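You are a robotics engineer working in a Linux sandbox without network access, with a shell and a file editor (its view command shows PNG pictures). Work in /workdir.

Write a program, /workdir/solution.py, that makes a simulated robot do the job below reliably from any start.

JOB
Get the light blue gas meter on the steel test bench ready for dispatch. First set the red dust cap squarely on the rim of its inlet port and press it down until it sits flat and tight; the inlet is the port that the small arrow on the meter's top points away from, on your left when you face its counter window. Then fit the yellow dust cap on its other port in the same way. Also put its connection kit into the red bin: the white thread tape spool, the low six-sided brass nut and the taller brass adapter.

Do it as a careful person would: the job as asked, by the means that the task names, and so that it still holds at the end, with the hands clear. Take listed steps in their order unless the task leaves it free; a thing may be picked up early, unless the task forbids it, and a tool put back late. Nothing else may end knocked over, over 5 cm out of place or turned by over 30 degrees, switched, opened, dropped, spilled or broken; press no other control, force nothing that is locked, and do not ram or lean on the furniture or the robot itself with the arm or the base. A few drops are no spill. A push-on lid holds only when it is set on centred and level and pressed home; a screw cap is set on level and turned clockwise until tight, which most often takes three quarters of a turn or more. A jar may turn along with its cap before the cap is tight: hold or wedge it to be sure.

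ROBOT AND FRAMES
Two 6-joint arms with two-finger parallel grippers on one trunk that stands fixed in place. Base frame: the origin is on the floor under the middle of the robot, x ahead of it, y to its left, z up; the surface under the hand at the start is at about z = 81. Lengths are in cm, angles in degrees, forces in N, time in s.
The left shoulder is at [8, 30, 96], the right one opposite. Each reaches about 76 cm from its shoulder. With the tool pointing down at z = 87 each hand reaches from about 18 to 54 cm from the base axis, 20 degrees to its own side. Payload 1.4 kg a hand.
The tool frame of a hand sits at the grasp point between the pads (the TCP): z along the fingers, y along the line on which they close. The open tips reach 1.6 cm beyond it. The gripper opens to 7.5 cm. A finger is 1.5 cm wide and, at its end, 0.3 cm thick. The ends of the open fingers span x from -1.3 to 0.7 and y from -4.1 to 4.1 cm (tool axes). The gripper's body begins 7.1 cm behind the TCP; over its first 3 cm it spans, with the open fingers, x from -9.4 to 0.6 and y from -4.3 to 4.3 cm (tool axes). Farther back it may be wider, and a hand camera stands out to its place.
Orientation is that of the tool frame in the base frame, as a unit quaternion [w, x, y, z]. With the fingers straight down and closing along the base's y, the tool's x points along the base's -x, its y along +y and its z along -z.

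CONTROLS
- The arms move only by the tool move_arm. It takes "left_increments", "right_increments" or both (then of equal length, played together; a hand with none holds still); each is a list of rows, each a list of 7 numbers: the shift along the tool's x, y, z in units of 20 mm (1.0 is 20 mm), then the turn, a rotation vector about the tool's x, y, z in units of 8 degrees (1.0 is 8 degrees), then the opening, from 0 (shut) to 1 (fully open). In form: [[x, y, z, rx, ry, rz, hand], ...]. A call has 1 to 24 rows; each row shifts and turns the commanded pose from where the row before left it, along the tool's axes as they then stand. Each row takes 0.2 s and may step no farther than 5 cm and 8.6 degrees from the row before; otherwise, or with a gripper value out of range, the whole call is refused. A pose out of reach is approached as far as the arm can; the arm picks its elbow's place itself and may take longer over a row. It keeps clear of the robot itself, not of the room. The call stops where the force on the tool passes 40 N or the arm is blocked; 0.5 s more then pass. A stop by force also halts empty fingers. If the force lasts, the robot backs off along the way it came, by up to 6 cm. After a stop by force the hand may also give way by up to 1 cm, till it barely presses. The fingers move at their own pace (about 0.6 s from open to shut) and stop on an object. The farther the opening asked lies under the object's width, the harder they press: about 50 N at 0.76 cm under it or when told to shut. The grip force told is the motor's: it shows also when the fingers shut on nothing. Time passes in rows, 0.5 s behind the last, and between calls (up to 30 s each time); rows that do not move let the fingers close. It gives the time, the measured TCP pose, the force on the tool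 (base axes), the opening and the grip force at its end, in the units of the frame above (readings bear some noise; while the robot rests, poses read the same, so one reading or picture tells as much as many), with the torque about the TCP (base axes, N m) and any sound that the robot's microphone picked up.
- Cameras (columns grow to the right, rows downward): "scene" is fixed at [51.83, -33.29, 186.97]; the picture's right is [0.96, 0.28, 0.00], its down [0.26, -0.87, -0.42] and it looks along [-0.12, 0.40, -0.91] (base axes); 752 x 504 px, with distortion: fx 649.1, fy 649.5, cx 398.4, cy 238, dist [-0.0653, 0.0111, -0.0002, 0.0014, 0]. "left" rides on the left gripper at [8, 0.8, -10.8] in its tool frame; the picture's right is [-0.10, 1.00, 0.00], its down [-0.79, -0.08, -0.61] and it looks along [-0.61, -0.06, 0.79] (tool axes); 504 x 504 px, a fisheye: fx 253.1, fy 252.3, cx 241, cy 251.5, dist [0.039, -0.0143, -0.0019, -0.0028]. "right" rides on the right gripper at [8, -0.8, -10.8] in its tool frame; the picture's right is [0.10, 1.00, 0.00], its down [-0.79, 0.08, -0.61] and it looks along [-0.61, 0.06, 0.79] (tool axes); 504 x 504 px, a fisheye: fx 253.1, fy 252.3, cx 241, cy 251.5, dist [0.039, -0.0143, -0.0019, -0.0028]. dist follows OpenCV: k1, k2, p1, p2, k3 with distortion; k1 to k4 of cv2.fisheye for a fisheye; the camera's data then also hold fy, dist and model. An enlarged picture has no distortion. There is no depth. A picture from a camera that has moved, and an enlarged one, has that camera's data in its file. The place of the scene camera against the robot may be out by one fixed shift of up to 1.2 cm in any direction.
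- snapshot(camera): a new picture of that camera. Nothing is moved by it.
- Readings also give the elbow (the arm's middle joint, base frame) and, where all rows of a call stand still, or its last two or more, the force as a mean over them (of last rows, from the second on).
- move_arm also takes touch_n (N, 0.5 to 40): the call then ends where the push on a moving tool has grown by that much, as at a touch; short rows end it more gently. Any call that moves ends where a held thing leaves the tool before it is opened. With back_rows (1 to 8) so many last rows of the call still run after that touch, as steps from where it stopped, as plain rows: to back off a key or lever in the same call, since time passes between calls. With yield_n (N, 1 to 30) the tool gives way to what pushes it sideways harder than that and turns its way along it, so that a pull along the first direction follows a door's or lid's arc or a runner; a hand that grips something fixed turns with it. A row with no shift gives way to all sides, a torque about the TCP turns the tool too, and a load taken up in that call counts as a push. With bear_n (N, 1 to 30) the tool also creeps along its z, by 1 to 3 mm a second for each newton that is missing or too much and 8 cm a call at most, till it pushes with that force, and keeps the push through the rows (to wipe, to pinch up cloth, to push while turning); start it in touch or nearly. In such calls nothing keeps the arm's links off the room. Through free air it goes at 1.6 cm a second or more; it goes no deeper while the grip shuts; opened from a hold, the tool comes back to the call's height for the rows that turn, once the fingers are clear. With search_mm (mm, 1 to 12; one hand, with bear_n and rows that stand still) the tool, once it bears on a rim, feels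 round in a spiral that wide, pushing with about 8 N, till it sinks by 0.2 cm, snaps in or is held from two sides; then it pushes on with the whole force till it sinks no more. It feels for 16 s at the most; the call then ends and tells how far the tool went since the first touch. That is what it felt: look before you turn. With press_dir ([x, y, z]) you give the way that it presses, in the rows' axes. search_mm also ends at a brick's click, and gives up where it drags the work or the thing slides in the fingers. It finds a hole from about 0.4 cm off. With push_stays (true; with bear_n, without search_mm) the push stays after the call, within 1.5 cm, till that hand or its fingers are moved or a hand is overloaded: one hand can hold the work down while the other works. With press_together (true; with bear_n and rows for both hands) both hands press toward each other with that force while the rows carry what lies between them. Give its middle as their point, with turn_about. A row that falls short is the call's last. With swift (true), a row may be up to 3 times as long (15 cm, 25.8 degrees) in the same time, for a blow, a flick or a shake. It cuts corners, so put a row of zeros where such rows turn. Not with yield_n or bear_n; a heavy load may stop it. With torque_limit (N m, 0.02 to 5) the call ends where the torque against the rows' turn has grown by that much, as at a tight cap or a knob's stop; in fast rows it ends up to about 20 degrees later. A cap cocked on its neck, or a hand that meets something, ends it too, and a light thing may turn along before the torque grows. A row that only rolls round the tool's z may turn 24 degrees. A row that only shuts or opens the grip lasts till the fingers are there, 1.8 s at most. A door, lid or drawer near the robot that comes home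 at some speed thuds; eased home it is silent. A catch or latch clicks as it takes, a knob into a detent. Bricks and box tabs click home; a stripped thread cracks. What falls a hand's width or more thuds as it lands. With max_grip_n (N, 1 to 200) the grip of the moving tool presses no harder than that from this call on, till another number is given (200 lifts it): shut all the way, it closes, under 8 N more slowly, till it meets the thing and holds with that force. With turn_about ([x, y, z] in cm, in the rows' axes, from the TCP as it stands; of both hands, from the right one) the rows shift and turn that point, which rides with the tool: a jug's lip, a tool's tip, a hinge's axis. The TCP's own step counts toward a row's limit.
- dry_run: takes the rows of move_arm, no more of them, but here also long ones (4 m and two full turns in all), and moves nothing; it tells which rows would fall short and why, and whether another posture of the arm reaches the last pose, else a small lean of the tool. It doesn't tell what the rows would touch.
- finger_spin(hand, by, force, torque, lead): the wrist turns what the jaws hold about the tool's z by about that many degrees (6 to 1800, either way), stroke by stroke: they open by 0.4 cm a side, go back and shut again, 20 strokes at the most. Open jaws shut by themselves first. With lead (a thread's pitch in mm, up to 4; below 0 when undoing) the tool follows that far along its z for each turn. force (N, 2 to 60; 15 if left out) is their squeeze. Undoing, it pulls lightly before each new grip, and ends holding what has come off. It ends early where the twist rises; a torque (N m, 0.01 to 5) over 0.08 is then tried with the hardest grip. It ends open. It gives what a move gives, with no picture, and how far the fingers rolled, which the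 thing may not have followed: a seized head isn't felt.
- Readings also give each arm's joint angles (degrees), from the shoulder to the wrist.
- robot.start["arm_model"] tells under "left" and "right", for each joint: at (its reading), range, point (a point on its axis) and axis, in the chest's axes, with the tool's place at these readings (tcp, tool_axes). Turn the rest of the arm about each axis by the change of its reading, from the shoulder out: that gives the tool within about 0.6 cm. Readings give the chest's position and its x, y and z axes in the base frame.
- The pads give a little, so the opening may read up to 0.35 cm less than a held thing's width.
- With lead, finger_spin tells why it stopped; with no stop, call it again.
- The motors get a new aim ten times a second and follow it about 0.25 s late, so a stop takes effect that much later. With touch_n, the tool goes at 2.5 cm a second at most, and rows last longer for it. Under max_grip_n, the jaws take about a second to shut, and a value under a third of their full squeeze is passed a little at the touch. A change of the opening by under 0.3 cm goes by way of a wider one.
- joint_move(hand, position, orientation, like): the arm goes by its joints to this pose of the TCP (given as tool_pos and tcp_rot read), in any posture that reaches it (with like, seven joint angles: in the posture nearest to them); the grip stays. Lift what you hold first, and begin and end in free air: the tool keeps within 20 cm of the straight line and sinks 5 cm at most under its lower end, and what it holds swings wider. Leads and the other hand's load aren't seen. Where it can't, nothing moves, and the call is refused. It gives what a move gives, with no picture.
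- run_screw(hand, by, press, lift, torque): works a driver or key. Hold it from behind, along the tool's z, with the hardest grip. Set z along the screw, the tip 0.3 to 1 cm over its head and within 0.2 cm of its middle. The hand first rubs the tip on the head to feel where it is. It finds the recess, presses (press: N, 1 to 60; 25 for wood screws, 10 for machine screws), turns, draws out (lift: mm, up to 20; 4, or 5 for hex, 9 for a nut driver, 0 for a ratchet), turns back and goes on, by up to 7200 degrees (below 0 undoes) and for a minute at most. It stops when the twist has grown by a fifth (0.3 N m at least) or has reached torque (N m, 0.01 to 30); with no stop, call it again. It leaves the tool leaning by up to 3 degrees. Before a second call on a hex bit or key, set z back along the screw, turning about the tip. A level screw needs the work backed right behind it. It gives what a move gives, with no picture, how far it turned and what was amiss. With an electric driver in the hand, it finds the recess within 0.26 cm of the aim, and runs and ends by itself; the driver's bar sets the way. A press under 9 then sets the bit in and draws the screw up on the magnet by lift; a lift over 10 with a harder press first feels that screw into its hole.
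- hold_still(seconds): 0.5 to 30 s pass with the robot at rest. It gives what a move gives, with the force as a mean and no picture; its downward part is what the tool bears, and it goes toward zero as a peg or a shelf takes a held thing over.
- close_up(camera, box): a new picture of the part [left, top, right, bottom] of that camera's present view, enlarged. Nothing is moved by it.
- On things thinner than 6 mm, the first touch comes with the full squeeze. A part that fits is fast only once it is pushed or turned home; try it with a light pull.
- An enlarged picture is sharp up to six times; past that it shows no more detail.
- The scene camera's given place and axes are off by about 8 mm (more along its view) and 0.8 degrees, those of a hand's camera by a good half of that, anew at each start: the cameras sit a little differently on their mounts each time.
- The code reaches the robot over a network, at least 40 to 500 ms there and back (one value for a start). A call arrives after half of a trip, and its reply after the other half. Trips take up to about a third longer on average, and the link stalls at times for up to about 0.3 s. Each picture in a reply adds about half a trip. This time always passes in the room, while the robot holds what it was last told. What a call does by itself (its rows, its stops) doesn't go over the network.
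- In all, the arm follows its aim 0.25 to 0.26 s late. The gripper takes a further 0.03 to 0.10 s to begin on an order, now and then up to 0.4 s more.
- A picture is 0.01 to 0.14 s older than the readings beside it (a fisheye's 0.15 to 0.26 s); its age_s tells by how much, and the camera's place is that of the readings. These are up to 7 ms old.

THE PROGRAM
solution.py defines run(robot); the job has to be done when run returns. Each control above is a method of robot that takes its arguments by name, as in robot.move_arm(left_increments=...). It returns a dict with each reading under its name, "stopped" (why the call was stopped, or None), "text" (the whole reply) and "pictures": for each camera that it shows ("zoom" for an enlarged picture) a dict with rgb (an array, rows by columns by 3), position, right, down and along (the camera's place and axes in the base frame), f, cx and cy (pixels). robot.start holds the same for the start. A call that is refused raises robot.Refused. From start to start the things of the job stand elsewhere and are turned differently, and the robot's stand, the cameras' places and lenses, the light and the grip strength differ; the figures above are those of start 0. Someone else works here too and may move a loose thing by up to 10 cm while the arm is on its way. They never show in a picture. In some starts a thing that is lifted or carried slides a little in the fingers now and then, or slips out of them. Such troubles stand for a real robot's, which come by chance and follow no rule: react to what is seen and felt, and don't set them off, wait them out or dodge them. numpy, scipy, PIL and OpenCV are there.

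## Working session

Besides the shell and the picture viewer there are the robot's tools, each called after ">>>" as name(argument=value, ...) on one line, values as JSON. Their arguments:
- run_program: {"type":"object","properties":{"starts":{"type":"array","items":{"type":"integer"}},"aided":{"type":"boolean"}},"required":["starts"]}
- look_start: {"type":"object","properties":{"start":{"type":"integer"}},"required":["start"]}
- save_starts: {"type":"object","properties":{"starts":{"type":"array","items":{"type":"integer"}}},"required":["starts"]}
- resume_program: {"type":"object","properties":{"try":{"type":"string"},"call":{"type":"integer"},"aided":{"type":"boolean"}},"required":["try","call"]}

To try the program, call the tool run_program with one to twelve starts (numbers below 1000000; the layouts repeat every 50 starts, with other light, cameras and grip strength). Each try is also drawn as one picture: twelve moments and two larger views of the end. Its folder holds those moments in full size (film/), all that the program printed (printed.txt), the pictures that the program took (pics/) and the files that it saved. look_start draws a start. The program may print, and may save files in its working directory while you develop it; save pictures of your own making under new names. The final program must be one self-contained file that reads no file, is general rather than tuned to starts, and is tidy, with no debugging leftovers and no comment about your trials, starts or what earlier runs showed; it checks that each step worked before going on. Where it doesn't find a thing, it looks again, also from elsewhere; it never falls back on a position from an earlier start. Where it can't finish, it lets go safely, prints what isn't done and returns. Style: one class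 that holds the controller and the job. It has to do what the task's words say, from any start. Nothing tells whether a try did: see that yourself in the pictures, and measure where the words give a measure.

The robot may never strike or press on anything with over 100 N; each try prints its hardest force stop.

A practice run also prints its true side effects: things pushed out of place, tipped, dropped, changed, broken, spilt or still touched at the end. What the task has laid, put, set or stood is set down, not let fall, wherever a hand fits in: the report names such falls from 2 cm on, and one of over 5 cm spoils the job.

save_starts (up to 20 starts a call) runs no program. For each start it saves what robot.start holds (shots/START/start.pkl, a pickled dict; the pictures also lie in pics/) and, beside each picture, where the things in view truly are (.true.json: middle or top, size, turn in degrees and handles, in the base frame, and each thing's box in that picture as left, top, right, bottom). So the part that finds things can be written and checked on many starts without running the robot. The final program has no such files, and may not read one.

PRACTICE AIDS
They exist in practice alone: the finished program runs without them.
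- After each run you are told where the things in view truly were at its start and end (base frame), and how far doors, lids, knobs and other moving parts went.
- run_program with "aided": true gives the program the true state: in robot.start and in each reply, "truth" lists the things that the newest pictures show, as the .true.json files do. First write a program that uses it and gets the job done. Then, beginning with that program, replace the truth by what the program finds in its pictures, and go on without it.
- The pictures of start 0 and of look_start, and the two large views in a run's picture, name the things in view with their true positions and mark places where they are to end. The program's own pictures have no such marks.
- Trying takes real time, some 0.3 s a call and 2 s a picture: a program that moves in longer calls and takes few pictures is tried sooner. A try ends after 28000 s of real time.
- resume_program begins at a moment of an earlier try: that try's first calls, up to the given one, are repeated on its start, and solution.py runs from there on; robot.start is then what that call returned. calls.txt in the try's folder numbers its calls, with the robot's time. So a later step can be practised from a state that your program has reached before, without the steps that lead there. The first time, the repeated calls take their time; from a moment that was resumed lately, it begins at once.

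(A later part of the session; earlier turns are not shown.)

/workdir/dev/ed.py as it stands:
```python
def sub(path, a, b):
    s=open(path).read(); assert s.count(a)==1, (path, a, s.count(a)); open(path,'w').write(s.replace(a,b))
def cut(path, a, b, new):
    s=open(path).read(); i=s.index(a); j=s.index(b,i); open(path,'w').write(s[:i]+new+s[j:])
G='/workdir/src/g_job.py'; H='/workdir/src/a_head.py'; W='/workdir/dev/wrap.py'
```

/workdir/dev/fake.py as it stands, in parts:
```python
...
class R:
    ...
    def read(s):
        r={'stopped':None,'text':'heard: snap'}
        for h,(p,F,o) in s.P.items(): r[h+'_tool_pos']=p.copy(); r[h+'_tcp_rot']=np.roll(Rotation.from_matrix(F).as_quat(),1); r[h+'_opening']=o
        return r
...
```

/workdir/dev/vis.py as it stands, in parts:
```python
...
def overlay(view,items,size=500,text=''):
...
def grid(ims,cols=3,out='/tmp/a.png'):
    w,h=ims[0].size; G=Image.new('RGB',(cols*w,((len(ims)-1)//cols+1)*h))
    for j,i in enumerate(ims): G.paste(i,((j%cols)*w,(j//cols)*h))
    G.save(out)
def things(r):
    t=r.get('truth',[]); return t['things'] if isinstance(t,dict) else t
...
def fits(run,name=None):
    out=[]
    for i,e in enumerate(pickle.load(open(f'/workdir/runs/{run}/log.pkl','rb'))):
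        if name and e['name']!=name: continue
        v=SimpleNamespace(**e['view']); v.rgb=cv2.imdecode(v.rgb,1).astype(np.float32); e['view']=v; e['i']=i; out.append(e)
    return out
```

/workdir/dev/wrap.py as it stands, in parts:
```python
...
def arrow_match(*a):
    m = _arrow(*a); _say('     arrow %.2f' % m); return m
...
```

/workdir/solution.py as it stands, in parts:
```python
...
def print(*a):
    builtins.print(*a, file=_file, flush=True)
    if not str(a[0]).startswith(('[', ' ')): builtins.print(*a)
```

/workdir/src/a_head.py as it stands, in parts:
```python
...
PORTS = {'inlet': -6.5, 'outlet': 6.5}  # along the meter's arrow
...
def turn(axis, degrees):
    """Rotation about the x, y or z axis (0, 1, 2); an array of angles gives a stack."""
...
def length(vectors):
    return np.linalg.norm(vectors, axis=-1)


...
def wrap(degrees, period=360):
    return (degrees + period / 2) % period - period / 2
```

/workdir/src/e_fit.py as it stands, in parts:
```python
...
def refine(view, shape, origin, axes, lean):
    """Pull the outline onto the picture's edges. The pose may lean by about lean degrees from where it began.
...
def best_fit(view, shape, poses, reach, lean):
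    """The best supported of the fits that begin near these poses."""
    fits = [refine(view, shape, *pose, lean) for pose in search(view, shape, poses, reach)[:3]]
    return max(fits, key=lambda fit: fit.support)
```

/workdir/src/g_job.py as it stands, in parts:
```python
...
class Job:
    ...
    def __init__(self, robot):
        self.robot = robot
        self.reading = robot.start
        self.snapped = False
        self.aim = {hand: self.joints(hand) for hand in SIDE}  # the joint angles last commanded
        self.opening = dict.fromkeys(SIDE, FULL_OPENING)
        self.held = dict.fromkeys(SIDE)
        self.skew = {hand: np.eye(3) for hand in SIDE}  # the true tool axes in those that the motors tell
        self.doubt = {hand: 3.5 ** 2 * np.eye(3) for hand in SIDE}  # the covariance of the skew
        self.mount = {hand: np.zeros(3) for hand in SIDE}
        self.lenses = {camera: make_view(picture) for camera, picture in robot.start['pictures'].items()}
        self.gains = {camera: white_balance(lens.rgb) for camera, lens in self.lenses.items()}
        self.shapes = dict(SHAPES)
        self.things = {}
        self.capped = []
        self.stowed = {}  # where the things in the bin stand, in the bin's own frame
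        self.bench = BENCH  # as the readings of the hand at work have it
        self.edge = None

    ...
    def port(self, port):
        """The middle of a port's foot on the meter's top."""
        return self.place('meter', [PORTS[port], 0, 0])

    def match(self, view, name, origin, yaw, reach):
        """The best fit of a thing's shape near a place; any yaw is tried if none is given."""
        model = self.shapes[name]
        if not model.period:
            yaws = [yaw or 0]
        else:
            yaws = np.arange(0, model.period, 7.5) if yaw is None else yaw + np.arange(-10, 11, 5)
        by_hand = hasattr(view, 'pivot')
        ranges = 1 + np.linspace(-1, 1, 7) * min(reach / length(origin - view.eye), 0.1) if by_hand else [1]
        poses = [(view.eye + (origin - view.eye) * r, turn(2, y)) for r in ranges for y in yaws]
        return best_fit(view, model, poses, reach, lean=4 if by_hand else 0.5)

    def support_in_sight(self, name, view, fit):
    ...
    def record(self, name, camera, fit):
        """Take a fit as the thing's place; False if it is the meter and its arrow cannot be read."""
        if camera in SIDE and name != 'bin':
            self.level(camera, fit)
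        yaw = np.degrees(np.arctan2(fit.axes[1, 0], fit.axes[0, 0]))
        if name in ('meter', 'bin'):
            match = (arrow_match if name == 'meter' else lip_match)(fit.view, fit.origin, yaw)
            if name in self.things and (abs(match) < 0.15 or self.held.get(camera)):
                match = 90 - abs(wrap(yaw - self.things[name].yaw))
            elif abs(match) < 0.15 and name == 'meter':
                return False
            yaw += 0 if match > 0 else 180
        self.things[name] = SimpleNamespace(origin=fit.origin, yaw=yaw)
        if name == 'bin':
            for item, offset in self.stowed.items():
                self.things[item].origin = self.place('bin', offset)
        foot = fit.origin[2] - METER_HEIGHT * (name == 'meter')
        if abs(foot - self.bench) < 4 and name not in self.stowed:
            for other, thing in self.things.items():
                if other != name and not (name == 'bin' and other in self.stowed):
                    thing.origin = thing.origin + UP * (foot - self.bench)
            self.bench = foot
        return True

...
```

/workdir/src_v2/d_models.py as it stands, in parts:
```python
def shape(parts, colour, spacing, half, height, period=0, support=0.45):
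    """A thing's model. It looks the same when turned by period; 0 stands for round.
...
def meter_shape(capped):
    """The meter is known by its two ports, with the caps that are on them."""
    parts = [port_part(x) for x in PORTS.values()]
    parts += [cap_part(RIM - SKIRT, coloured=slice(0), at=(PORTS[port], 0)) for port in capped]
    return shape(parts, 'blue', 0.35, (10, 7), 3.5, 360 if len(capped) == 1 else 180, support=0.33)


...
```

```bash
cd /workdir; cut -c1-175 runs/017_start3/log.txt | grep -v -e skew -e ' lip' | sed -n '18,175p'
```

```text
[28 20]   fit#10 tape scene [ 46.  -26.6  81.2] y0 ln [0. 0.] sup 0.19 err [  3.  -62.2   0.2] ty131 tt0
[29 20]   fit#11 tape scene [47.9 22.3 81.3] y0 ln [-0.  0.] sup 0.17 err [  4.9 -13.3   0.3] ty131 tt0
[30 20]   fit#12 tape scene [ 73.6 -34.   81.4] y-0 ln [ 0. -0.] sup 0.19 err [ 30.6 -69.6   0.4] ty131 tt0
[31 20]   fit#13 tape scene [71.4 28.8 81.1] y-0 ln [-0.  0.] sup 0.16 err [28.4 -6.8  0.1] ty131 tt0
[32 20]   fit#14 nut scene [ 46.  -26.1  81.2] y22 ln [-0.  0.] sup 0.17 err [ -2.5 -48.4   0.2] ty-84 tt0
[33 20]   fit#15 nut scene [46.8 49.7 81.2] y35 ln [ 0. -0.] sup 0.34 err [-1.7 27.4  0.2] ty-84 tt0
[34 20]   fit#16 nut scene [ 73.6 -37.2  81.2] y31 ln [-0.  0.] sup 0.20 err [ 25.1 -59.5   0.2] ty-84 tt0
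[35 20]   fit#17 nut scene [48.  23.1 80.2] y7 ln [-0.  0.] sup 0.61 err [-0.5  0.8 -0.8] ty-84 tt0
[35 20]   fit#18 yellow cap scene [48.  23.1 79.7] y-0 ln [ 0. -0.] sup 0.29 err [-0.  44.1 -1.3] ty-90 tt0
[35 20]   fit#19 adapter scene [48.4 23.6 80.3] y8 ln [0. 0.] sup 0.34 err [  1.2 -25.1  -0.7] ty-55 tt0
[36 20]   fit#20 nut scene [37.3 52.  80.4] y5 ln [ 0. -0.] sup 0.13 err [-11.2  29.7  -0.6] ty-84 tt0
[37 20]   fit#21 adapter scene [ 46.6 -24.8  80.6] y37 ln [-0. -0.] sup 0.19 err [ -0.6 -73.5  -0.4] ty-55 tt0
[38 20]   fit#22 adapter scene [47.  49.6 82.3] y35 ln [-0. -0.] sup 0.82 err [-0.2  0.9  1.3] ty-55 tt0
[39 43] travel r at [ 32.8 -32.  104.6] tilt 19 hd -1 op 7.51
[41 43]   fit#23 red cap hand [ 49.4 -20.7  83.2] y-0 ln [-1.  2.] sup 0.82 err [1.4 0.3 2.2] ty-90 tt0
[42 48] travel r at [ 23.2 -47.   99.2] tilt 2 hd -44 op 7.51
[42 48] == fit_cap red cap inlet
[42 48] == locate meter right
[44 57] travel r at [ 43.6  -6.8 118.4] tilt 46 hd 30 op 7.51
[45 57]   fit#24 meter hand [ 51.6  -7.4 108. ] y147 ln [ 1. -0.] sup 0.26 err [-3.8  1.5  2.5] ty160 tt0
[47 57]   fit#25 meter hand [ 51.7 -11.6 106.6] y114 ln [-1. -1.] sup 0.50 err [-3.7 -2.7  1. ] ty160 tt0
[47 57]      arrow -0.19
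[47 57] == locate red cap
[49 68] travel r at [ 34.3 -23.2 102.4] tilt 32 hd 12 op 7.51
[50 68]   fit#26 yellow cap hand [ 45.9 -26.3  82.5] y-0 ln [-1.  2.] sup 0.83 err [-0.1  0.7  1.5] ty-90 tt0
[51 68]   fit#27 red cap hand [ 47.4 -20.7  82.3] y-0 ln [-0.  0.] sup 0.88 err [-0.6  0.3  1.3] ty-90 tt0
[51 68]      in sight 0.86
[52 68] edge 39.84627628339115
[52 68] == fetch_cap right red cap right
[52 68] == pick right red cap
red cap: there is no room for the hand at the red cap
[52 68] == get_clear
[53 73] fingers r at [ 34.3 -23.3 102.4] tilt 31 hd 12 op 7.51
[54 75]   creep 1 r at [ 34.4 -23.4 108.3] tilt 31 hd 12 op 7.51 miss [ 0.09 -0.12 -0.1 ] lead [ 0.2  0.4 -0.6  0.5  0.3  0.1]
[54 75] == fit_cap red cap inlet
[54 75] == locate meter right
[55 80] travel r at [ 44.1 -14.1 118.8] tilt 47 hd 21 op 7.51
[56 80]   fit#29 meter hand [ 53.  -11.1 106.5] y-53 ln [ 0. -1.] sup 0.45 err [-2.3 -2.2  0.9] ty160 tt0
[56 80]      arrow 0.14
[56 80] == locate red cap
[57 85] travel r at [ 35.7 -22.5 104. ] tilt 25 hd 13 op 7.51
[58 85]   fit#30 yellow cap hand [ 45.6 -26.6  82.2] y-0 ln [-0.  1.] sup 0.88 err [-0.4  0.4  1.2] ty-90 tt0
[59 85]   fit#31 red cap hand [ 47.3 -20.8  82.1] y-0 ln [ 0. -0.] sup 0.89 err [-0.7  0.2  1.1] ty-90 tt0
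[59 85] == fetch_cap right red cap right
[59 85] == pick right red cap
[59 85]   best red cap score -0.09 [ 46.82 -21.3   83.52] [0. 0. 1.]
[61 98] travel r at [ 46.6 -21.5  90.2] tilt 69 hd 45 op 6.92
[62 98]   fit#32 red cap hand [ 47.2 -21.5  82.4] y0 ln [2. 3.] sup 0.66 err [-0.8 -0.5  1.4] ty-90 tt0
[62 98]   best red cap score 0.38 [ 46.48 -21.85  84.09] [0. 0. 1.]
[63 102]   creep 1 r at [ 46.4 -21.8  87.2] tilt 52 hd 55 op 6.92 miss [-0.05  0.03  0.08] lead [ 0.2  0.7 -0.5  0.2  0.  -0.2]
[66 105]   creep 3 r at [ 46.5 -21.8  84.1] tilt 53 hd 55 op 6.92 miss [0.02 0.06 0.  ] lead [ 0.  -0.3 -0.3 -0.4 -0.4 -0.1]
[67 106] fingers r at [ 46.7 -21.8  84.2] tilt 53 hd 55 op 4.15
[68 109]   creep 1 r at [ 46.6 -21.8  89.9] tilt 53 hd 55 op 4.15 miss [-0.02  0.03 -0.3 ] lead [ 0.  -0.9 -0.4  0.5 -0.3  0. ]
[68 109]   best bench score 2.14 [ 44.29 -35.92  84.  ] [0. 0. 1.]
[69 113] travel r at [ 44.3 -35.8  92.7] tilt 52 hd -13 op 4.15
[69 113] == put right
[69 113]   creep 0 r at [ 44.3 -35.8  92.7] tilt 52 hd -13 op 4.15 miss [ 0.03  0.13 -0.28] lead [-0.2 -0.6  0.5 -0.7  0.1  0.2]
[70 115]   creep 1 r at [ 44.2 -36.1  87.1] tilt 53 hd -13 op 4.15 miss [-0.05 -0.16  0.06] lead [ 0.1  0.6  0.6 -1.1  0.4  0.4]
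[73 119]   creep 3 r at [ 44.6 -36.   84.2] tilt 55 hd -13 op 4.15 miss [ 0.33 -0.09  0.52] lead [ 0.   1.6  0.8  1.2 -0.3  0.2]
[74 120] fingers r at [ 44.5 -35.9  83.8] tilt 54 hd -13 op 5.06
[75 124]   creep 1 r at [ 44.1 -35.9  93.7] tilt 52 hd -13 op 5.06 miss [-0.23  0.02 -0.31] lead [ 0.  -0.7  0.  -0.4  0.2 -0.2]
[75 124] == locate red cap right
[76 128] travel r at [ 39.  -33.8  98.7] tilt 26 hd -9 op 5.06
[77 128]   fit#33 yellow cap hand [ 45.9 -27.5  82.2] y-0 ln [-1.  0.] sup 0.82 err [-0.1 -0.5  1.2] ty-90 tt0
[78 128]   fit#34 red cap hand [ 45.5 -36.6  82. ] y0 ln [-0. -0.] sup 0.82 err [-0.6 -0.4  1. ] ty-162 tt0
[78 128] == pick right red cap
[78 128]   best red cap score 2.00 [ 44.99 -36.51  83.88] [0. 0. 1.]
[79 133] travel r at [ 45.1 -36.4  90.4] tilt 40 hd -15 op 6.93
[80 133]   fit#35 red cap hand [ 45.8 -36.5  82.1] y-0 ln [-0.  0.] sup 0.91 err [-0.3 -0.3  1.1] ty-162 tt0
[80 133]   best red cap score 2.00 [ 45.2  -36.33  83.97] [0. 0. 1.]
[81 136]   creep 1 r at [ 45.1 -36.4  86.8] tilt 40 hd -15 op 6.93 miss [-0.14 -0.07 -0.2 ] lead [ 0.1  0.4  0.4 -0.7 -0.   0.3]
[83 138]   creep 2 r at [ 45.2 -36.3  84. ] tilt 40 hd -15 op 6.93 miss [-0.    0.05  0.  ] lead [ 0.1  0.5  0.4 -0.6 -0.3  0.1]
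[84 139] fingers r at [ 45.2 -36.3  83.9] tilt 40 hd -15 op 4.16
[85 142]   creep 1 r at [ 45.  -36.2  89.8] tilt 40 hd -15 op 4.16 miss [-0.14  0.05 -0.09] lead [ 0.1 -0.5 -0.2 -0.4 -0.1  0.2]
[85 142] == seat right inlet
[85 142] == locate meter right
[87 150] travel r at [ 45.2 -12.8 118.7] tilt 47 hd 21 op 4.16
[88 150]   fit#36 meter hand [ 53.2 -11.2 106.2] y-54 ln [-2. -3.] sup 0.45 err [-2.1 -2.3  0.6] ty160 tt0
[88 150]      arrow 0.29
[89 150]   fit#37 red cap hand [ 46.1 -12.5 117. ] y25 ln [-1.  6.] sup 0.71 err [-0.3  0.3  1.7] ty-126 tt7
[89 150]   grip [ 0.81 -0.17  1.78] [-0.71  0.06 -0.71]
[89 150]   best inlet score 2.00 [ 48.95  -6.37 112.09] [-0.54 -0.25  1.  ]
[90 154] travel r at [ 47.8  -7.  115. ] tilt 42 hd 23 op 4.16
[91 154]   fit#38 port hand [ 49.   -6.2 106.8] y-54 ln [ 0. -0.] sup 0.59 err [-0.3  0.5  1.2] ty160 tt0
[97 162]   creep 6 r at [ 48.4  -6.4 112.8] tilt 42 hd 22 op 4.16 miss [ 0.08 -0.   -0.01] lead [ 0.2 -0.4  0.6 -0.4  0.1  0.1]
[98 162]   fit#39 red cap hand [ 49.2  -6.1 110.9] y25 ln [-0.  0.] sup 0.71 err [-0.3  0.5  1.3] ty-126 tt1
[98 162]   grip [ 0.76 -0.18  1.87] [-0.7   0.05 -0.71]
[99 162]   fit#40 port hand [ 49.   -6.2 106.8] y-54 ln [ 0. -0.] sup 0.59 err [-0.3  0.5  1.2] ty160 tt0
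[107 171]   creep 8 r at [ 48.4  -6.5 112.5] tilt 42 hd 22 op 4.16 miss [ 0.08 -0.09  0.15] lead [ 0.2 -0.7  0.5  0.1  0.1 -0.2]
[110 174]   creep 3 r at [ 48.5  -6.5 112. ] tilt 42 hd 22 op 4.16 miss [ 0.2  -0.08  0.67] lead [0.3 0.2 1.8 0.1 0.3 0.2]
[113 177]   creep 3 r at [ 48.3  -6.4 112. ] tilt 44 hd 22 op 4.16 miss [0.18 0.15 0.64] lead [0.3 1.3 1.6 3.  0.3 0.1]
[116 180]   creep 3 r at [ 48.   -6.5 111. ] tilt 41 hd 23 op 4.16 miss [ 0.09  0.09 -0.32] lead [ 0.1 -0.4  0.1  3.   0.  -0.1]
[118 182]   creep 2 r at [ 48.1  -6.5 110.8] tilt 41 hd 23 op 4.16 miss [0.08 0.01 0.06] lead [ 0.3 -0.9  0.7  0.2  0.1 -0.1]
[119 183] fingers r at [ 48.   -6.6 110.7] tilt 41 hd 23 op 5.59
[120 186]   creep 1 r at [ 46.8  -7.1 115.8] tilt 41 hd 23 op 5.59 miss [0.16 0.08 0.1 ] lead [ 0.3 -0.1  0.7  0.   0.3  0.2]
[120 186] == press right red cap inlet
[120 186]   best red cap score 2.00 [ 48.36  -6.44 112.18] [-0.53 -0.28  1.  ]
[121 188] travel r at [ 46.2  -7.5 116.5] tilt 40 hd 25 op 0.86
[122 188]   fit#41 red cap hand [ 49.1  -6.5 109. ] y0 ln [1. 1.] sup 0.74 err [-0.1  0.2  1.3] ty-125 tt0
[122 188]   best red cap score 2.00 [ 48.5   -6.68 112.23] [-0.53 -0.28  1.  ]
[128 195]   creep 6 r at [ 48.6  -6.6 113.2] tilt 40 hd 25 op 0.86 miss [0.11 0.09 0.54] lead [ 0.1 -1.2  1.3 -1.  -0.1 -0.3]
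[130 198]   creep 2 r at [ 48.6  -6.7 112.1] tilt 40 hd 25 op 0.86 miss [ 0.08 -0.03  0.2 ] lead [ 0.3 -0.4  0.4  0.6  0.3  0.1]
[132 205]   creep 1 r at [ 46.5  -7.8 116.2] tilt 40 hd 25 op 0.86 miss [0.19 0.13 0.1 ] lead [ 0.2 -0.7  1.7 -0.6 -0.   0.1]
[132 205]   best red cap score 2.00 [ 48.5   -6.68 112.23] [-0.53 -0.28  1.  ]
[133 206] travel r at [ 46.5  -7.9 116.5] tilt 40 hd 25 op 0.86
[134 206]   fit#42 red cap hand [ 49.1  -6.4 108.9] y0 ln [0. 1.] sup 0.73 err [-0.1  0.3  1.2] ty-125 tt0
[134 206]   best red cap score 2.00 [ 48.58  -6.63 112.11] [-0.53 -0.28  1.  ]
[140 214]   creep 6 r at [ 48.7  -6.6 112.8] tilt 39 hd 25 op 0.86 miss [0.13 0.06 0.29] lead [ 0.2 -0.7  1.  -1.   0.3  0.1]
[142 217]   creep 2 r at [ 48.7  -6.5 112.1] tilt 40 hd 25 op 0.86 miss [0.14 0.09 0.33] lead [0.2 0.  0.4 1.4 0.3 0. ]
[144 224]   creep 1 r at [ 46.4  -7.8 116. ] tilt 40 hd 25 op 0.86 miss [-0.08 -0.05 -0.14] lead [ 0.3  0.5 -0.6  0.8  0.1  0. ]
[144 224]   best red cap score 2.00 [ 48.58  -6.63 112.11] [-0.53 -0.28  1.  ]
[145 226] travel r at [ 46.5  -7.8 116.4] tilt 40 hd 25 op 0.86
[146 226]   fit#43 red cap hand [ 49.   -6.5 108.9] y0 ln [0. 0.] sup 0.71 err [-0.2  0.2  1.2] ty-126 tt0
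[146 226]   best red cap score 2.00 [ 48.49  -6.71 112.09] [-0.53 -0.28  1.  ]
[152 233]   creep 6 r at [ 48.6  -6.7 112.1] tilt 38 hd 25 op 0.86 miss [ 0.1   0.02 -0.39] lead [ 0.3 -0.3  0.4  0.5  0.5 -0.1]
[154 235]   creep 2 r at [ 48.7  -6.7 112.1] tilt 39 hd 25 op 0.86 miss [0.18 0.04 0.34] lead [ 0.4 -0.8  1.9  0.3  0.5  0.1]
[156 243]   creep 1 r at [ 46.4  -7.8 116.3] tilt 39 hd 25 op 0.86 miss [0.13 0.07 0.23] lead [ 0.3 -1.   2.7 -1.3  0.2  0.2]
red cap: the red cap does not snap home
[156 243] == get_clear
[157 245] fingers r at [ 46.5  -7.8 115.7] tilt 38 hd 25 op 2.37
[158 247]   creep 1 r at [ 45.3  -8.4 118. ] tilt 40 hd 25 op 2.37 miss [0.42 0.24 0.3 ] lead [ 0.2  1.7 -2.8  3.   0.1  0.2]
[158 247] == fit_cap red cap inlet
[158 247] == locate meter right
[159 251] travel r at [ 45.  -12.8 118.6] tilt 46 hd 22 op 2.37
[160 251]   fit#44 meter hand [ 53.1 -11.7 106.3] y-59 ln [0. 1.] sup 0.31 err [-2.2 -2.8  0.8] ty160 tt0
[162 251]   fit#45 meter hand [ 48.5 -14.1 108.1] y96 ln [1. 1.] sup 0.42 err [-6.8 -5.2  2.5] ty160 tt0
[163 251]   fit#46 meter hand [ 88.2   0.1 100.7] y58 ln [ 0. -1.] sup 0.17 err [  6.2  18.  -13.9] ty0 tt0
[164 251]   fit#47 meter hand [ 62.1  43.8 110.5] y165 ln [ 2. -1.] sup 0.14 err [ 6.8 52.7  4.9] ty160 tt0
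[165 251]   fit#48 meter hand [ 66.2  56.5 109.3] y163 ln [0. 1.] sup 0.21 err [10.8 65.4  3.7] ty160 tt0
[166 251]   fit#49 meter hand [ 73.3  67.4 108.3] y151 ln [ 2. -2.] sup 0.21 err [17.9 76.3  2.7] ty160 tt0
[166 251]      arrow 0.12
[166 251] == locate red cap
[167 267] travel r at [ 42.6  -8.5 126.8] tilt 56 hd 28 op 2.37
[168 267]   fit#50 red cap hand [ 48.   -6.6 109.3] y-0 ln [-1.  2.] sup 0.47 err [-1.2  0.1  1.6] ty-127 tt0
[168 267] == fetch_cap right red cap right
[168 267] == pick right red cap
[168 267]   best red cap score 1.41 [ 47.13  -6.94 111.08] [-0.8  -0.42  1.  ]
[169 271] travel r at [ 42.5  -9.3 116.8] tilt 39 hd 25 op 6.87
[170 271]   fit#51 red cap hand [ 48.8  -6.7 108.6] y0 ln [-0. -1.] sup 0.89 err [-0.4 -0.   0.9] ty-127 tt0
[170 271]   best red cap score 0.84 [ 48.38  -7.06 110.52] [-0.79 -0.43  1.  ]
[173 275]   creep 3 r at [ 46.2  -8.2 113.5] tilt 40 hd 25 op 6.87 miss [0.15 0.09 0.  ] lead [ 0.2 -1.3  0.6 -0.9  0.  -0.2]
[174 277]   creep 1 r at [ 48.4  -7.1 110.6] tilt 40 hd 25 op 6.87 miss [ 0.   -0.    0.11] lead [ 0.3  0.7  0.3 -0.6  0.4  0.2]
[175 278] fingers r at [ 48.3  -6.8 110.5] tilt 40 hd 25 op 4.15
[176 282]   creep 1 r at [ 47.   -7.8 116.5] tilt 40 hd 25 op 4.15 miss [ 0.25 -0.1  -0.02] lead [ 0.   0.3 -0.1  0.4  0.2 -0.1]
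[176 282] == seat right inlet
[176 282] == locate meter right
[177 286] travel r at [ 40.5 -15.3 120. ] tilt 46 hd 20 op 4.15
[178 286]   fit#52 meter hand [ 50.9 -13.3 106.7] y-74 ln [ 1. -2.] sup 0.39 err [-4.5 -4.3  1.1] ty160 tt0
[178 286]      arrow 0.28
[179 286]   fit#53 red cap hand [ 41.4 -15.  118.4] y24 ln [-2.  4.] sup 0.69 err [-0.3  0.2  1.5] ty-128 tt6
[179 286]   grip [ 0.64 -0.15  1.77] [-0.73  0.04 -0.68]
[179 286]   best inlet score 2.00 [ 48.38  -7.26 112.33] [0. 0. 1.]
[180 292] travel r at [ 48.3  -7.6 115.1] tilt 43 hd 22 op 4.15
[181 292]   fit#54 port hand [ 48.8  -6.2 106.8] y-75 ln [-0. -1.] sup 0.65 err [-0.4  0.6  1.2] ty160 tt0
[184 296]   creep 3 r at [ 48.2  -6.6 112.6] tilt 43 hd 21 op 4.15 miss [ 0.06 -0.1   0.01] lead [ 0.3 -1.1  0.3 -0.7  0.4 -0.1]
[185 296]   fit#55 red cap hand [ 49.   -6.2 110.9] y25 ln [0. 1.] sup 0.69 err [-0.4  0.4  1.4] ty-127 tt2
[185 296]   grip [ 0.61 -0.16  1.79] [-0.72  0.05 -0.69]
[186 296]   fit#56 port hand [ 48.8  -6.3 106.9] y-75 ln [-1. -0.] sup 0.67 err [-0.4  0.5  1.3] ty160 tt0
```

View /workdir/runs/017_start3/film.png

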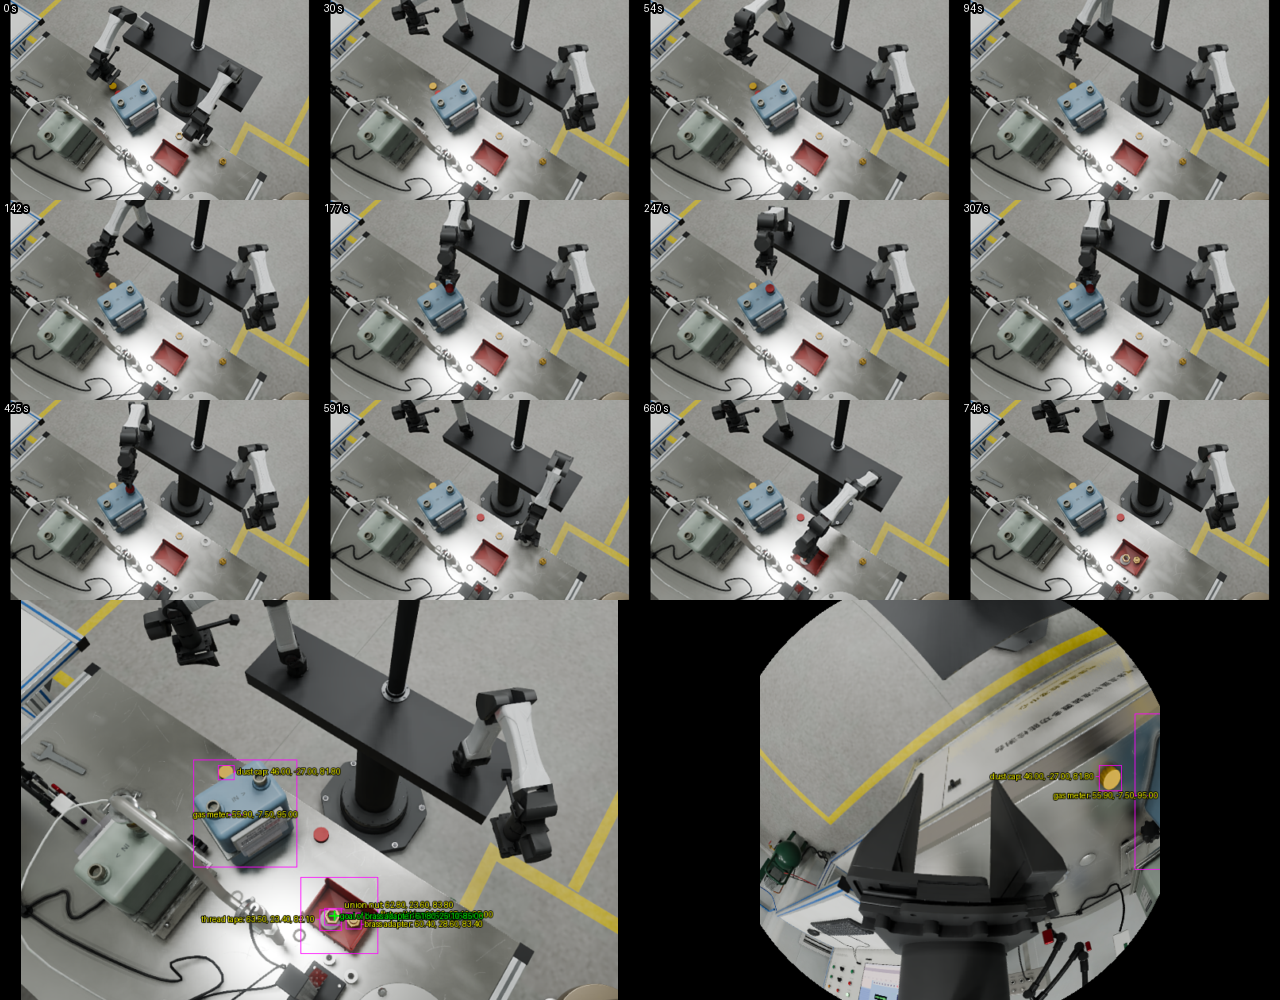

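```bash
cd /workdir; for r in 6 7; do cut -c1-175 runs/017_start$r/log.txt | grep -B9 -A3 'no longer' | grep -v skew; echo; done; cat > /tmp/v.py <<'E'
exec(open('/workdir/dev/vis.py').read())
import os
for run in sorted(os.listdir('/workdir/runs')):
    if run[:3] not in ('016','017'): continue
    for e in fits(run,'meter'):
        v=e['view']; sh=meter_shape(e['capped']); f=refine(v,sh,e['origin'],e['axes'],4 if v.eye[2]<150 else .5)
        t=[t for t in e['truth'] if t['name']=='gas meter' and t['centre'][0]<72]
        if not t: continue
        t=t[0]; o=np.array([*t['centre'][:2],81])+turn(2,t['yaw'])@[0,1.6,24.57]; yaw=np.degrees(np.arctan2(f.axes[1,0],f.axes[0,0]))
        ok=length((o-f.origin)[:2])<2.5 and abs(wrap(yaw-t['yaw'],180))<8
        s=(f.points-f.origin)@f.axes[:,0]>0
        print(run[4:],e['i'],'scene' if v.eye[2]>150 else 'hand ',len(e['capped']),'OK ' if ok else 'bad','%.2f %.2f %.2f'%(f.support,f.hits[s].mean() if s.any() else 0,f.hits[~s].mean() if (~s).any() else 0),'arrow %.2f'%(arrow_match(v,f.origin,yaw)*(1 if abs(wrap(yaw-t['yaw']))<90 else -1)))
E
python /tmp/v.py | awk '{printf "%s%s", $0, (NR%2?"   |   ":"\n")}'
```

```text
[226 429]      lip 0.50
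[226 429] == locate adapter
[228 437] travel l at [44.4 46.  96.4] tilt 25 hd 23 op 5.21
[229 437]   fit#61 adapter hand [47.6 48.8 81.9] y49 ln [-1.  1.] sup 0.76 err [-0.1  0.6  0.9] ty-41 tt0
[229 437] == pick left adapter
[229 437]   best adapter score 1.99 [47.08 48.57 86.32] [0. 0. 1.]
[230 443] travel l at [47.2 48.4 92.9] tilt 28 hd 15 op 4.79
[231 443]   fit#62 adapter hand [50.3 48.3 82.5] y14 ln [1. 0.] sup 0.30 err [-2.8 -0.1  1.5] ty-45 tt0
adapter: the adapter is no longer where it was
[231 443] == get_clear
[232 446] fingers l at [47.1 48.4 92.6] tilt 28 hd 15 op 6.3
[233 449]   creep 1 l at [47.1 48.4 98.4] tilt 28 hd 15 op 6.3 miss [ 0.01  0.01 -0.14] lead [-0.3 -0.5 -0.6  0.5 -0.4  0. ]

[250 357]      lip 0.50
[250 357] == locate adapter
[251 361] travel l at [60.9 40.6 98.3] tilt 34 hd 12 op 5.22
[252 361]   fit#62 adapter hand [63.9 42.6 81.8] y50 ln [-0. -0.] sup 0.74 err [-0.2  0.   0.8] ty-40 tt0
[252 361] == pick left adapter
[252 361]   best adapter score 2.00 [63.35 42.51 86.16] [0. 0. 1.]
[253 368] travel l at [63.3 42.4 91.4] tilt 41 hd 10 op 4.81
[254 368]   fit#63 adapter hand [65.6 40.6 83. ] y45 ln [0. 0.] sup 0.14 err [2.6 4.9 2. ] ty-41 tt0
adapter: the adapter is no longer where it was
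[254 368] == get_clear
[255 370] fingers l at [63.3 42.4 91.5] tilt 41 hd 10 op 6.34
[256 373]   creep 1 l at [63.5 42.3 98.9] tilt 43 hd 10 op 6.34 miss [ 0.16 -0.09  1.4 ] lead [-0.3 -0.6  1.2 -0.7 -0.4 -0.3]

start0 0 scene 0 OK  0.86 0.84 0.88 arrow 0.58   |   start0 17 hand  0 OK  0.77 0.79 0.75 arrow 0.21
start0 22 hand  0 OK  0.79 0.82 0.76 arrow 0.27   |   start0 28 hand  1 OK  0.76 0.79 0.73 arrow 0.07
start0 31 hand  1 OK  0.77 0.77 0.78 arrow 0.02   |   start0 37 hand  2 OK  0.80 0.83 0.77 arrow 0.46
start1 0 scene 0 OK  0.82 0.82 0.82 arrow 0.59   |   start1 10 hand  0 OK  0.77 0.77 0.77 arrow 0.53
start1 15 hand  0 OK  0.75 0.80 0.70 arrow 0.52   |   start1 21 hand  1 OK  0.77 0.76 0.78 arrow 0.54
start1 24 hand  1 OK  0.78 0.76 0.81 arrow 0.55   |   start1 30 hand  2 OK  0.39 0.27 0.51 arrow 0.36
start1 31 hand  2 bad 0.16 0.08 0.23 arrow 0.28   |   start1 32 hand  2 bad 0.44 0.44 0.44 arrow -0.17
start1 33 hand  2 bad 0.28 0.33 0.23 arrow -0.21   |   start1 34 hand  2 bad 0.11 0.04 0.17 arrow 0.03
start1 35 hand  2 bad 0.28 0.26 0.32 arrow 0.01   |   start1 36 scene 2 OK  0.91 0.90 0.92 arrow 0.60
start1 37 hand  2 OK  0.66 0.70 0.62 arrow 0.50   |   start2 0 scene 0 OK  0.78 0.82 0.75 arrow 0.56
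start2 15 hand  0 OK  0.76 0.72 0.81 arrow 0.16   |   start2 23 hand  0 OK  0.77 0.74 0.80 arrow 0.28
start2 28 hand  0 OK  0.72 0.69 0.75 arrow 0.23   |   start2 36 hand  1 OK  0.72 0.64 0.79 arrow 0.37
start2 39 hand  1 OK  0.76 0.69 0.84 arrow 0.24   |   start2 45 hand  2 OK  0.77 0.81 0.74 arrow 0.28
start3 0 scene 0 OK  0.73 0.89 0.56 arrow 0.59   |   start3 24 hand  0 bad 0.26 0.23 0.29 arrow -0.29
start3 25 hand  0 bad 0.50 0.76 0.25 arrow -0.19   |   start3 29 hand  0 bad 0.44 0.20 0.68 arrow -0.15
start3 36 hand  0 bad 0.47 0.25 0.70 arrow -0.26   |   start3 44 hand  0 bad 0.32 0.20 0.43 arrow -0.33
start3 45 hand  0 bad 0.43 0.54 0.31 arrow 0.10   |   start3 46 hand  0 bad 0.18 0.13 0.23 arrow 0.07
start3 47 hand  0 bad 0.15 0.10 0.20 arrow -0.02   |   start3 48 hand  0 bad 0.22 0.20 0.25 arrow 0.20
start3 49 hand  0 bad 0.20 0.06 0.33 arrow 0.10   |   start3 52 hand  0 bad 0.39 0.09 0.69 arrow -0.29
start3 60 hand  0 bad 0.34 0.23 0.45 arrow -0.34   |   start3 63 hand  0 bad 0.44 0.18 0.70 arrow -0.24
start3 71 hand  0 bad 0.32 0.23 0.41 arrow -0.34   |   start3 72 hand  0 bad 0.49 0.55 0.42 arrow 0.13
start3 73 hand  0 bad 0.17 0.13 0.22 arrow 0.05   |   start3 74 hand  0 bad 0.16 0.11 0.22 arrow -0.11
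start3 75 hand  0 bad 0.18 0.09 0.27 arrow 0.02   |   start3 76 hand  0 bad 0.19 0.14 0.25 arrow 0.05
start3 79 hand  0 bad 0.40 0.75 0.05 arrow 0.04   |   start3 82 hand  0 bad 0.58 0.80 0.37 arrow 0.19
start4 0 scene 0 OK  0.90 0.92 0.89 arrow 0.57   |   start4 12 hand  0 OK  0.84 0.80 0.87 arrow 0.56
start4 18 hand  0 OK  0.82 0.81 0.82 arrow 0.53   |   start4 24 hand  1 OK  0.83 0.85 0.82 arrow 0.55
start4 27 hand  1 OK  0.80 0.79 0.82 arrow 0.57   |   start4 33 hand  2 OK  0.82 0.80 0.85 arrow 0.21
start5 0 scene 0 OK  0.84 0.89 0.80 arrow 0.57   |   start5 13 hand  0 OK  0.84 0.84 0.84 arrow 0.50
start5 18 hand  0 OK  0.82 0.84 0.80 arrow 0.49   |   start5 24 hand  1 OK  0.79 0.81 0.78 arrow 0.50
start5 27 hand  1 OK  0.78 0.82 0.74 arrow 0.49   |   start5 33 hand  2 OK  0.77 0.73 0.81 arrow 0.47
start6 0 scene 0 OK  0.85 0.89 0.81 arrow 0.59   |   start6 16 hand  0 OK  0.77 0.73 0.81 arrow 0.48
start6 25 hand  0 OK  0.71 0.68 0.74 arrow 0.44   |   start6 31 hand  1 OK  0.76 0.72 0.80 arrow 0.49
start6 34 hand  1 OK  0.77 0.74 0.80 arrow 0.43   |   start6 40 hand  2 OK  0.71 0.76 0.67 arrow -0.14
start7 0 scene 0 OK  0.81 0.83 0.79 arrow 0.59   |   start7 16 hand  0 OK  0.83 0.84 0.81 arrow 0.47
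start7 22 hand  0 OK  0.80 0.81 0.79 arrow 0.41   |   start7 32 hand  1 OK  0.84 0.79 0.88 arrow 0.53
start7 35 hand  1 OK  0.83 0.77 0.88 arrow 0.57   |   start7 41 hand  2 OK  0.68 0.62 0.75 arrow 0.57
start8 0 scene 0 OK  0.63 0.43 0.83 arrow 0.62   |   start8 10 hand  0 OK  0.73 0.73 0.73 arrow 0.60
start8 15 hand  0 OK  0.77 0.76 0.79 arrow 0.58   |   start8 21 hand  1 OK  0.77 0.68 0.86 arrow 0.62
start8 24 hand  1 OK  0.77 0.77 0.78 arrow 0.59   |   start8 32 hand  2 OK  0.83 0.80 0.86 arrow 0.38
```

```bash
cd /workdir; python - <<'E'
exec(open('/workdir/dev/ed.py').read())
s=open('src/e_fit.py').read()
s+='''

def both_ports(view, shape, fit, lean):
    """Improve a weak fit of the meter by swinging it about either port. Its support is then little above the weaker port's."""
    if fit.support < 0.65:
        poses = [(fit.origin + found * fit.axes[:, 0] - wanted * axes[:, 0], axes) for found in PORTS.values()
                 for wanted in PORTS.values() for axes in turn(2, np.arange(0, shape.period, 4))]
        fit = max(fit, best_fit(view, shape, poses, 0.8, lean), key=lambda fit: fit.support)
    ends = (fit.points - fit.origin) @ fit.axes[:, 0] > 0
    fit.support = min(fit.support, *(fit.hits[end].sum() / max(end.sum(), 1) + 0.15 for end in (ends, ~ends)))
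    return fit
'''
open('src/e_fit.py','w').write(s)
sub(G,'''        return best_fit(view, model, poses, reach, lean=4 if by_hand else 0.5)
''','''        lean = 4 if by_hand else 0.5
        fit = best_fit(view, model, poses, reach, lean)
        return both_ports(view, model, fit, lean) if name == 'meter' else fit
''')
sub('src/d_models.py','support=0.33','support=0.55')
sub(G,'''        if name in ('meter', 'bin'):
            match = (arrow_match if name == 'meter' else lip_match)(fit.view, fit.origin, yaw)
            if name in self.things and (abs(match) < 0.15 or self.held.get(camera)):
                match = 90 - abs(wrap(yaw - self.things[name].yaw))
            elif abs(match) < 0.15 and name == 'meter':
                return False
            yaw += 0 if match > 0 else 180
        self.things[name] = SimpleNamespace(origin=fit.origin, yaw=yaw)
''','''        if name in ('meter', 'bin'):
            evidence = (arrow_match if name == 'meter' else lip_match)(fit.view, fit.origin, yaw)
            evidence *= 0.3 if self.held.get(camera) else 1
            if name in self.things and abs(wrap(yaw - self.things[name].yaw, 180)) < 45:
                evidence += self.evidence[name] * np.sign(90 - abs(wrap(yaw - self.things[name].yaw)))
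            if name == 'meter' and abs(evidence) < 0.2:
                return False
            self.evidence[name] = min(abs(evidence), 0.45)
            yaw += 0 if evidence > 0 else 180
        self.things[name] = SimpleNamespace(origin=fit.origin, yaw=yaw)
''')
sub(G,"        self.capped = []\n","        self.evidence = {}  # how sure it is which way round the meter and the bin stand\n        self.capped = []\n")
E
./build.sh dev; cat > /tmp/v.py <<'E'
exec(open('/workdir/dev/vis.py').read())
import os,time
ims=[]
for run,ids in (('017_start3',(0,24,25,29,36,44,45,52,60,72,82)),('016_start1',(30,32)),('017_start8',(0,))):
    F=fits(run)
    for i in ids:
        e=F[i]; v=e['view']; sh=meter_shape(e['capped']); lean=4 if v.eye[2]<150 else .5
        f=refine(v,sh,e['origin'],e['axes'],lean); t0=time.time(); s0=f.support; f=both_ports(v,sh,f,lean)
        t=[t for t in e['truth'] if t['name']=='gas meter' and t['centre'][0]<72][0]; o=np.array([*t['centre'][:2],81])+turn(2,t['yaw'])@[0,1.6,24.57]; yaw=np.degrees(np.arctan2(f.axes[1,0],f.axes[0,0]))
        print(run,i,'%.2f -> %.2f'%(s0,f.support),f.origin-o,'%.0f'%wrap(yaw-t['yaw'],180),'%.1fs'%(time.time()-t0),'arrow %.2f'%(arrow_match(v,f.origin,yaw)*(1 if abs(wrap(yaw-t['yaw']))<90 else -1)))
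        if i in (0,24,25,30,32,82): ims.append(overlay(v,[(sh,f.origin,f.axes)],400,f'{run} {i}'))
grid(ims,4)
E
python /tmp/v.py
```

```text
1449 solution.py
017_start3 0 0.73 -> 0.71 [-0.47  0.17 -1.15] -1 0.0s arrow 0.59
017_start3 24 0.26 -> 0.35 [ 7.38 -5.    3.15] -4 1.6s arrow -0.22
017_start3 25 0.50 -> 0.76 [-0.21  0.85  1.19] -1 1.7s arrow 0.46
017_start3 29 0.44 -> 0.75 [-0.12  0.72  1.04] -0 1.8s arrow 0.51
017_start3 36 0.47 -> 0.72 [-0.01  0.16  1.05] -4 1.8s arrow 0.55
017_start3 44 0.32 -> 0.58 [0.38 0.06 0.72] -5 1.8s arrow 0.58
017_start3 45 0.43 -> 0.62 [-0.69 -0.46  1.35] -3 1.7s arrow 0.39
017_start3 52 0.39 -> 0.73 [ 0.02 -0.51  0.75] -4 1.8s arrow 0.39
017_start3 60 0.34 -> 0.62 [ 0.73 -0.08  0.64] -6 1.8s arrow 0.51
017_start3 72 0.49 -> 0.61 [-0.55 -0.64  1.43] -2 1.9s arrow 0.39
017_start3 82 0.58 -> 0.77 [ 0.28 -0.34 -0.7 ] -3 1.8s arrow 0.12
016_start1 30 0.39 -> 0.71 [ 0.69  0.88 -2.05] -3 6.8s arrow 0.57
016_start1 32 0.44 -> 0.52 [-12.65 -28.39   2.19] 23 5.6s arrow -0.09
017_start8 0 0.63 -> 0.83 [-0.09 -0.2   0.78] -1 1.9s arrow 0.58
```

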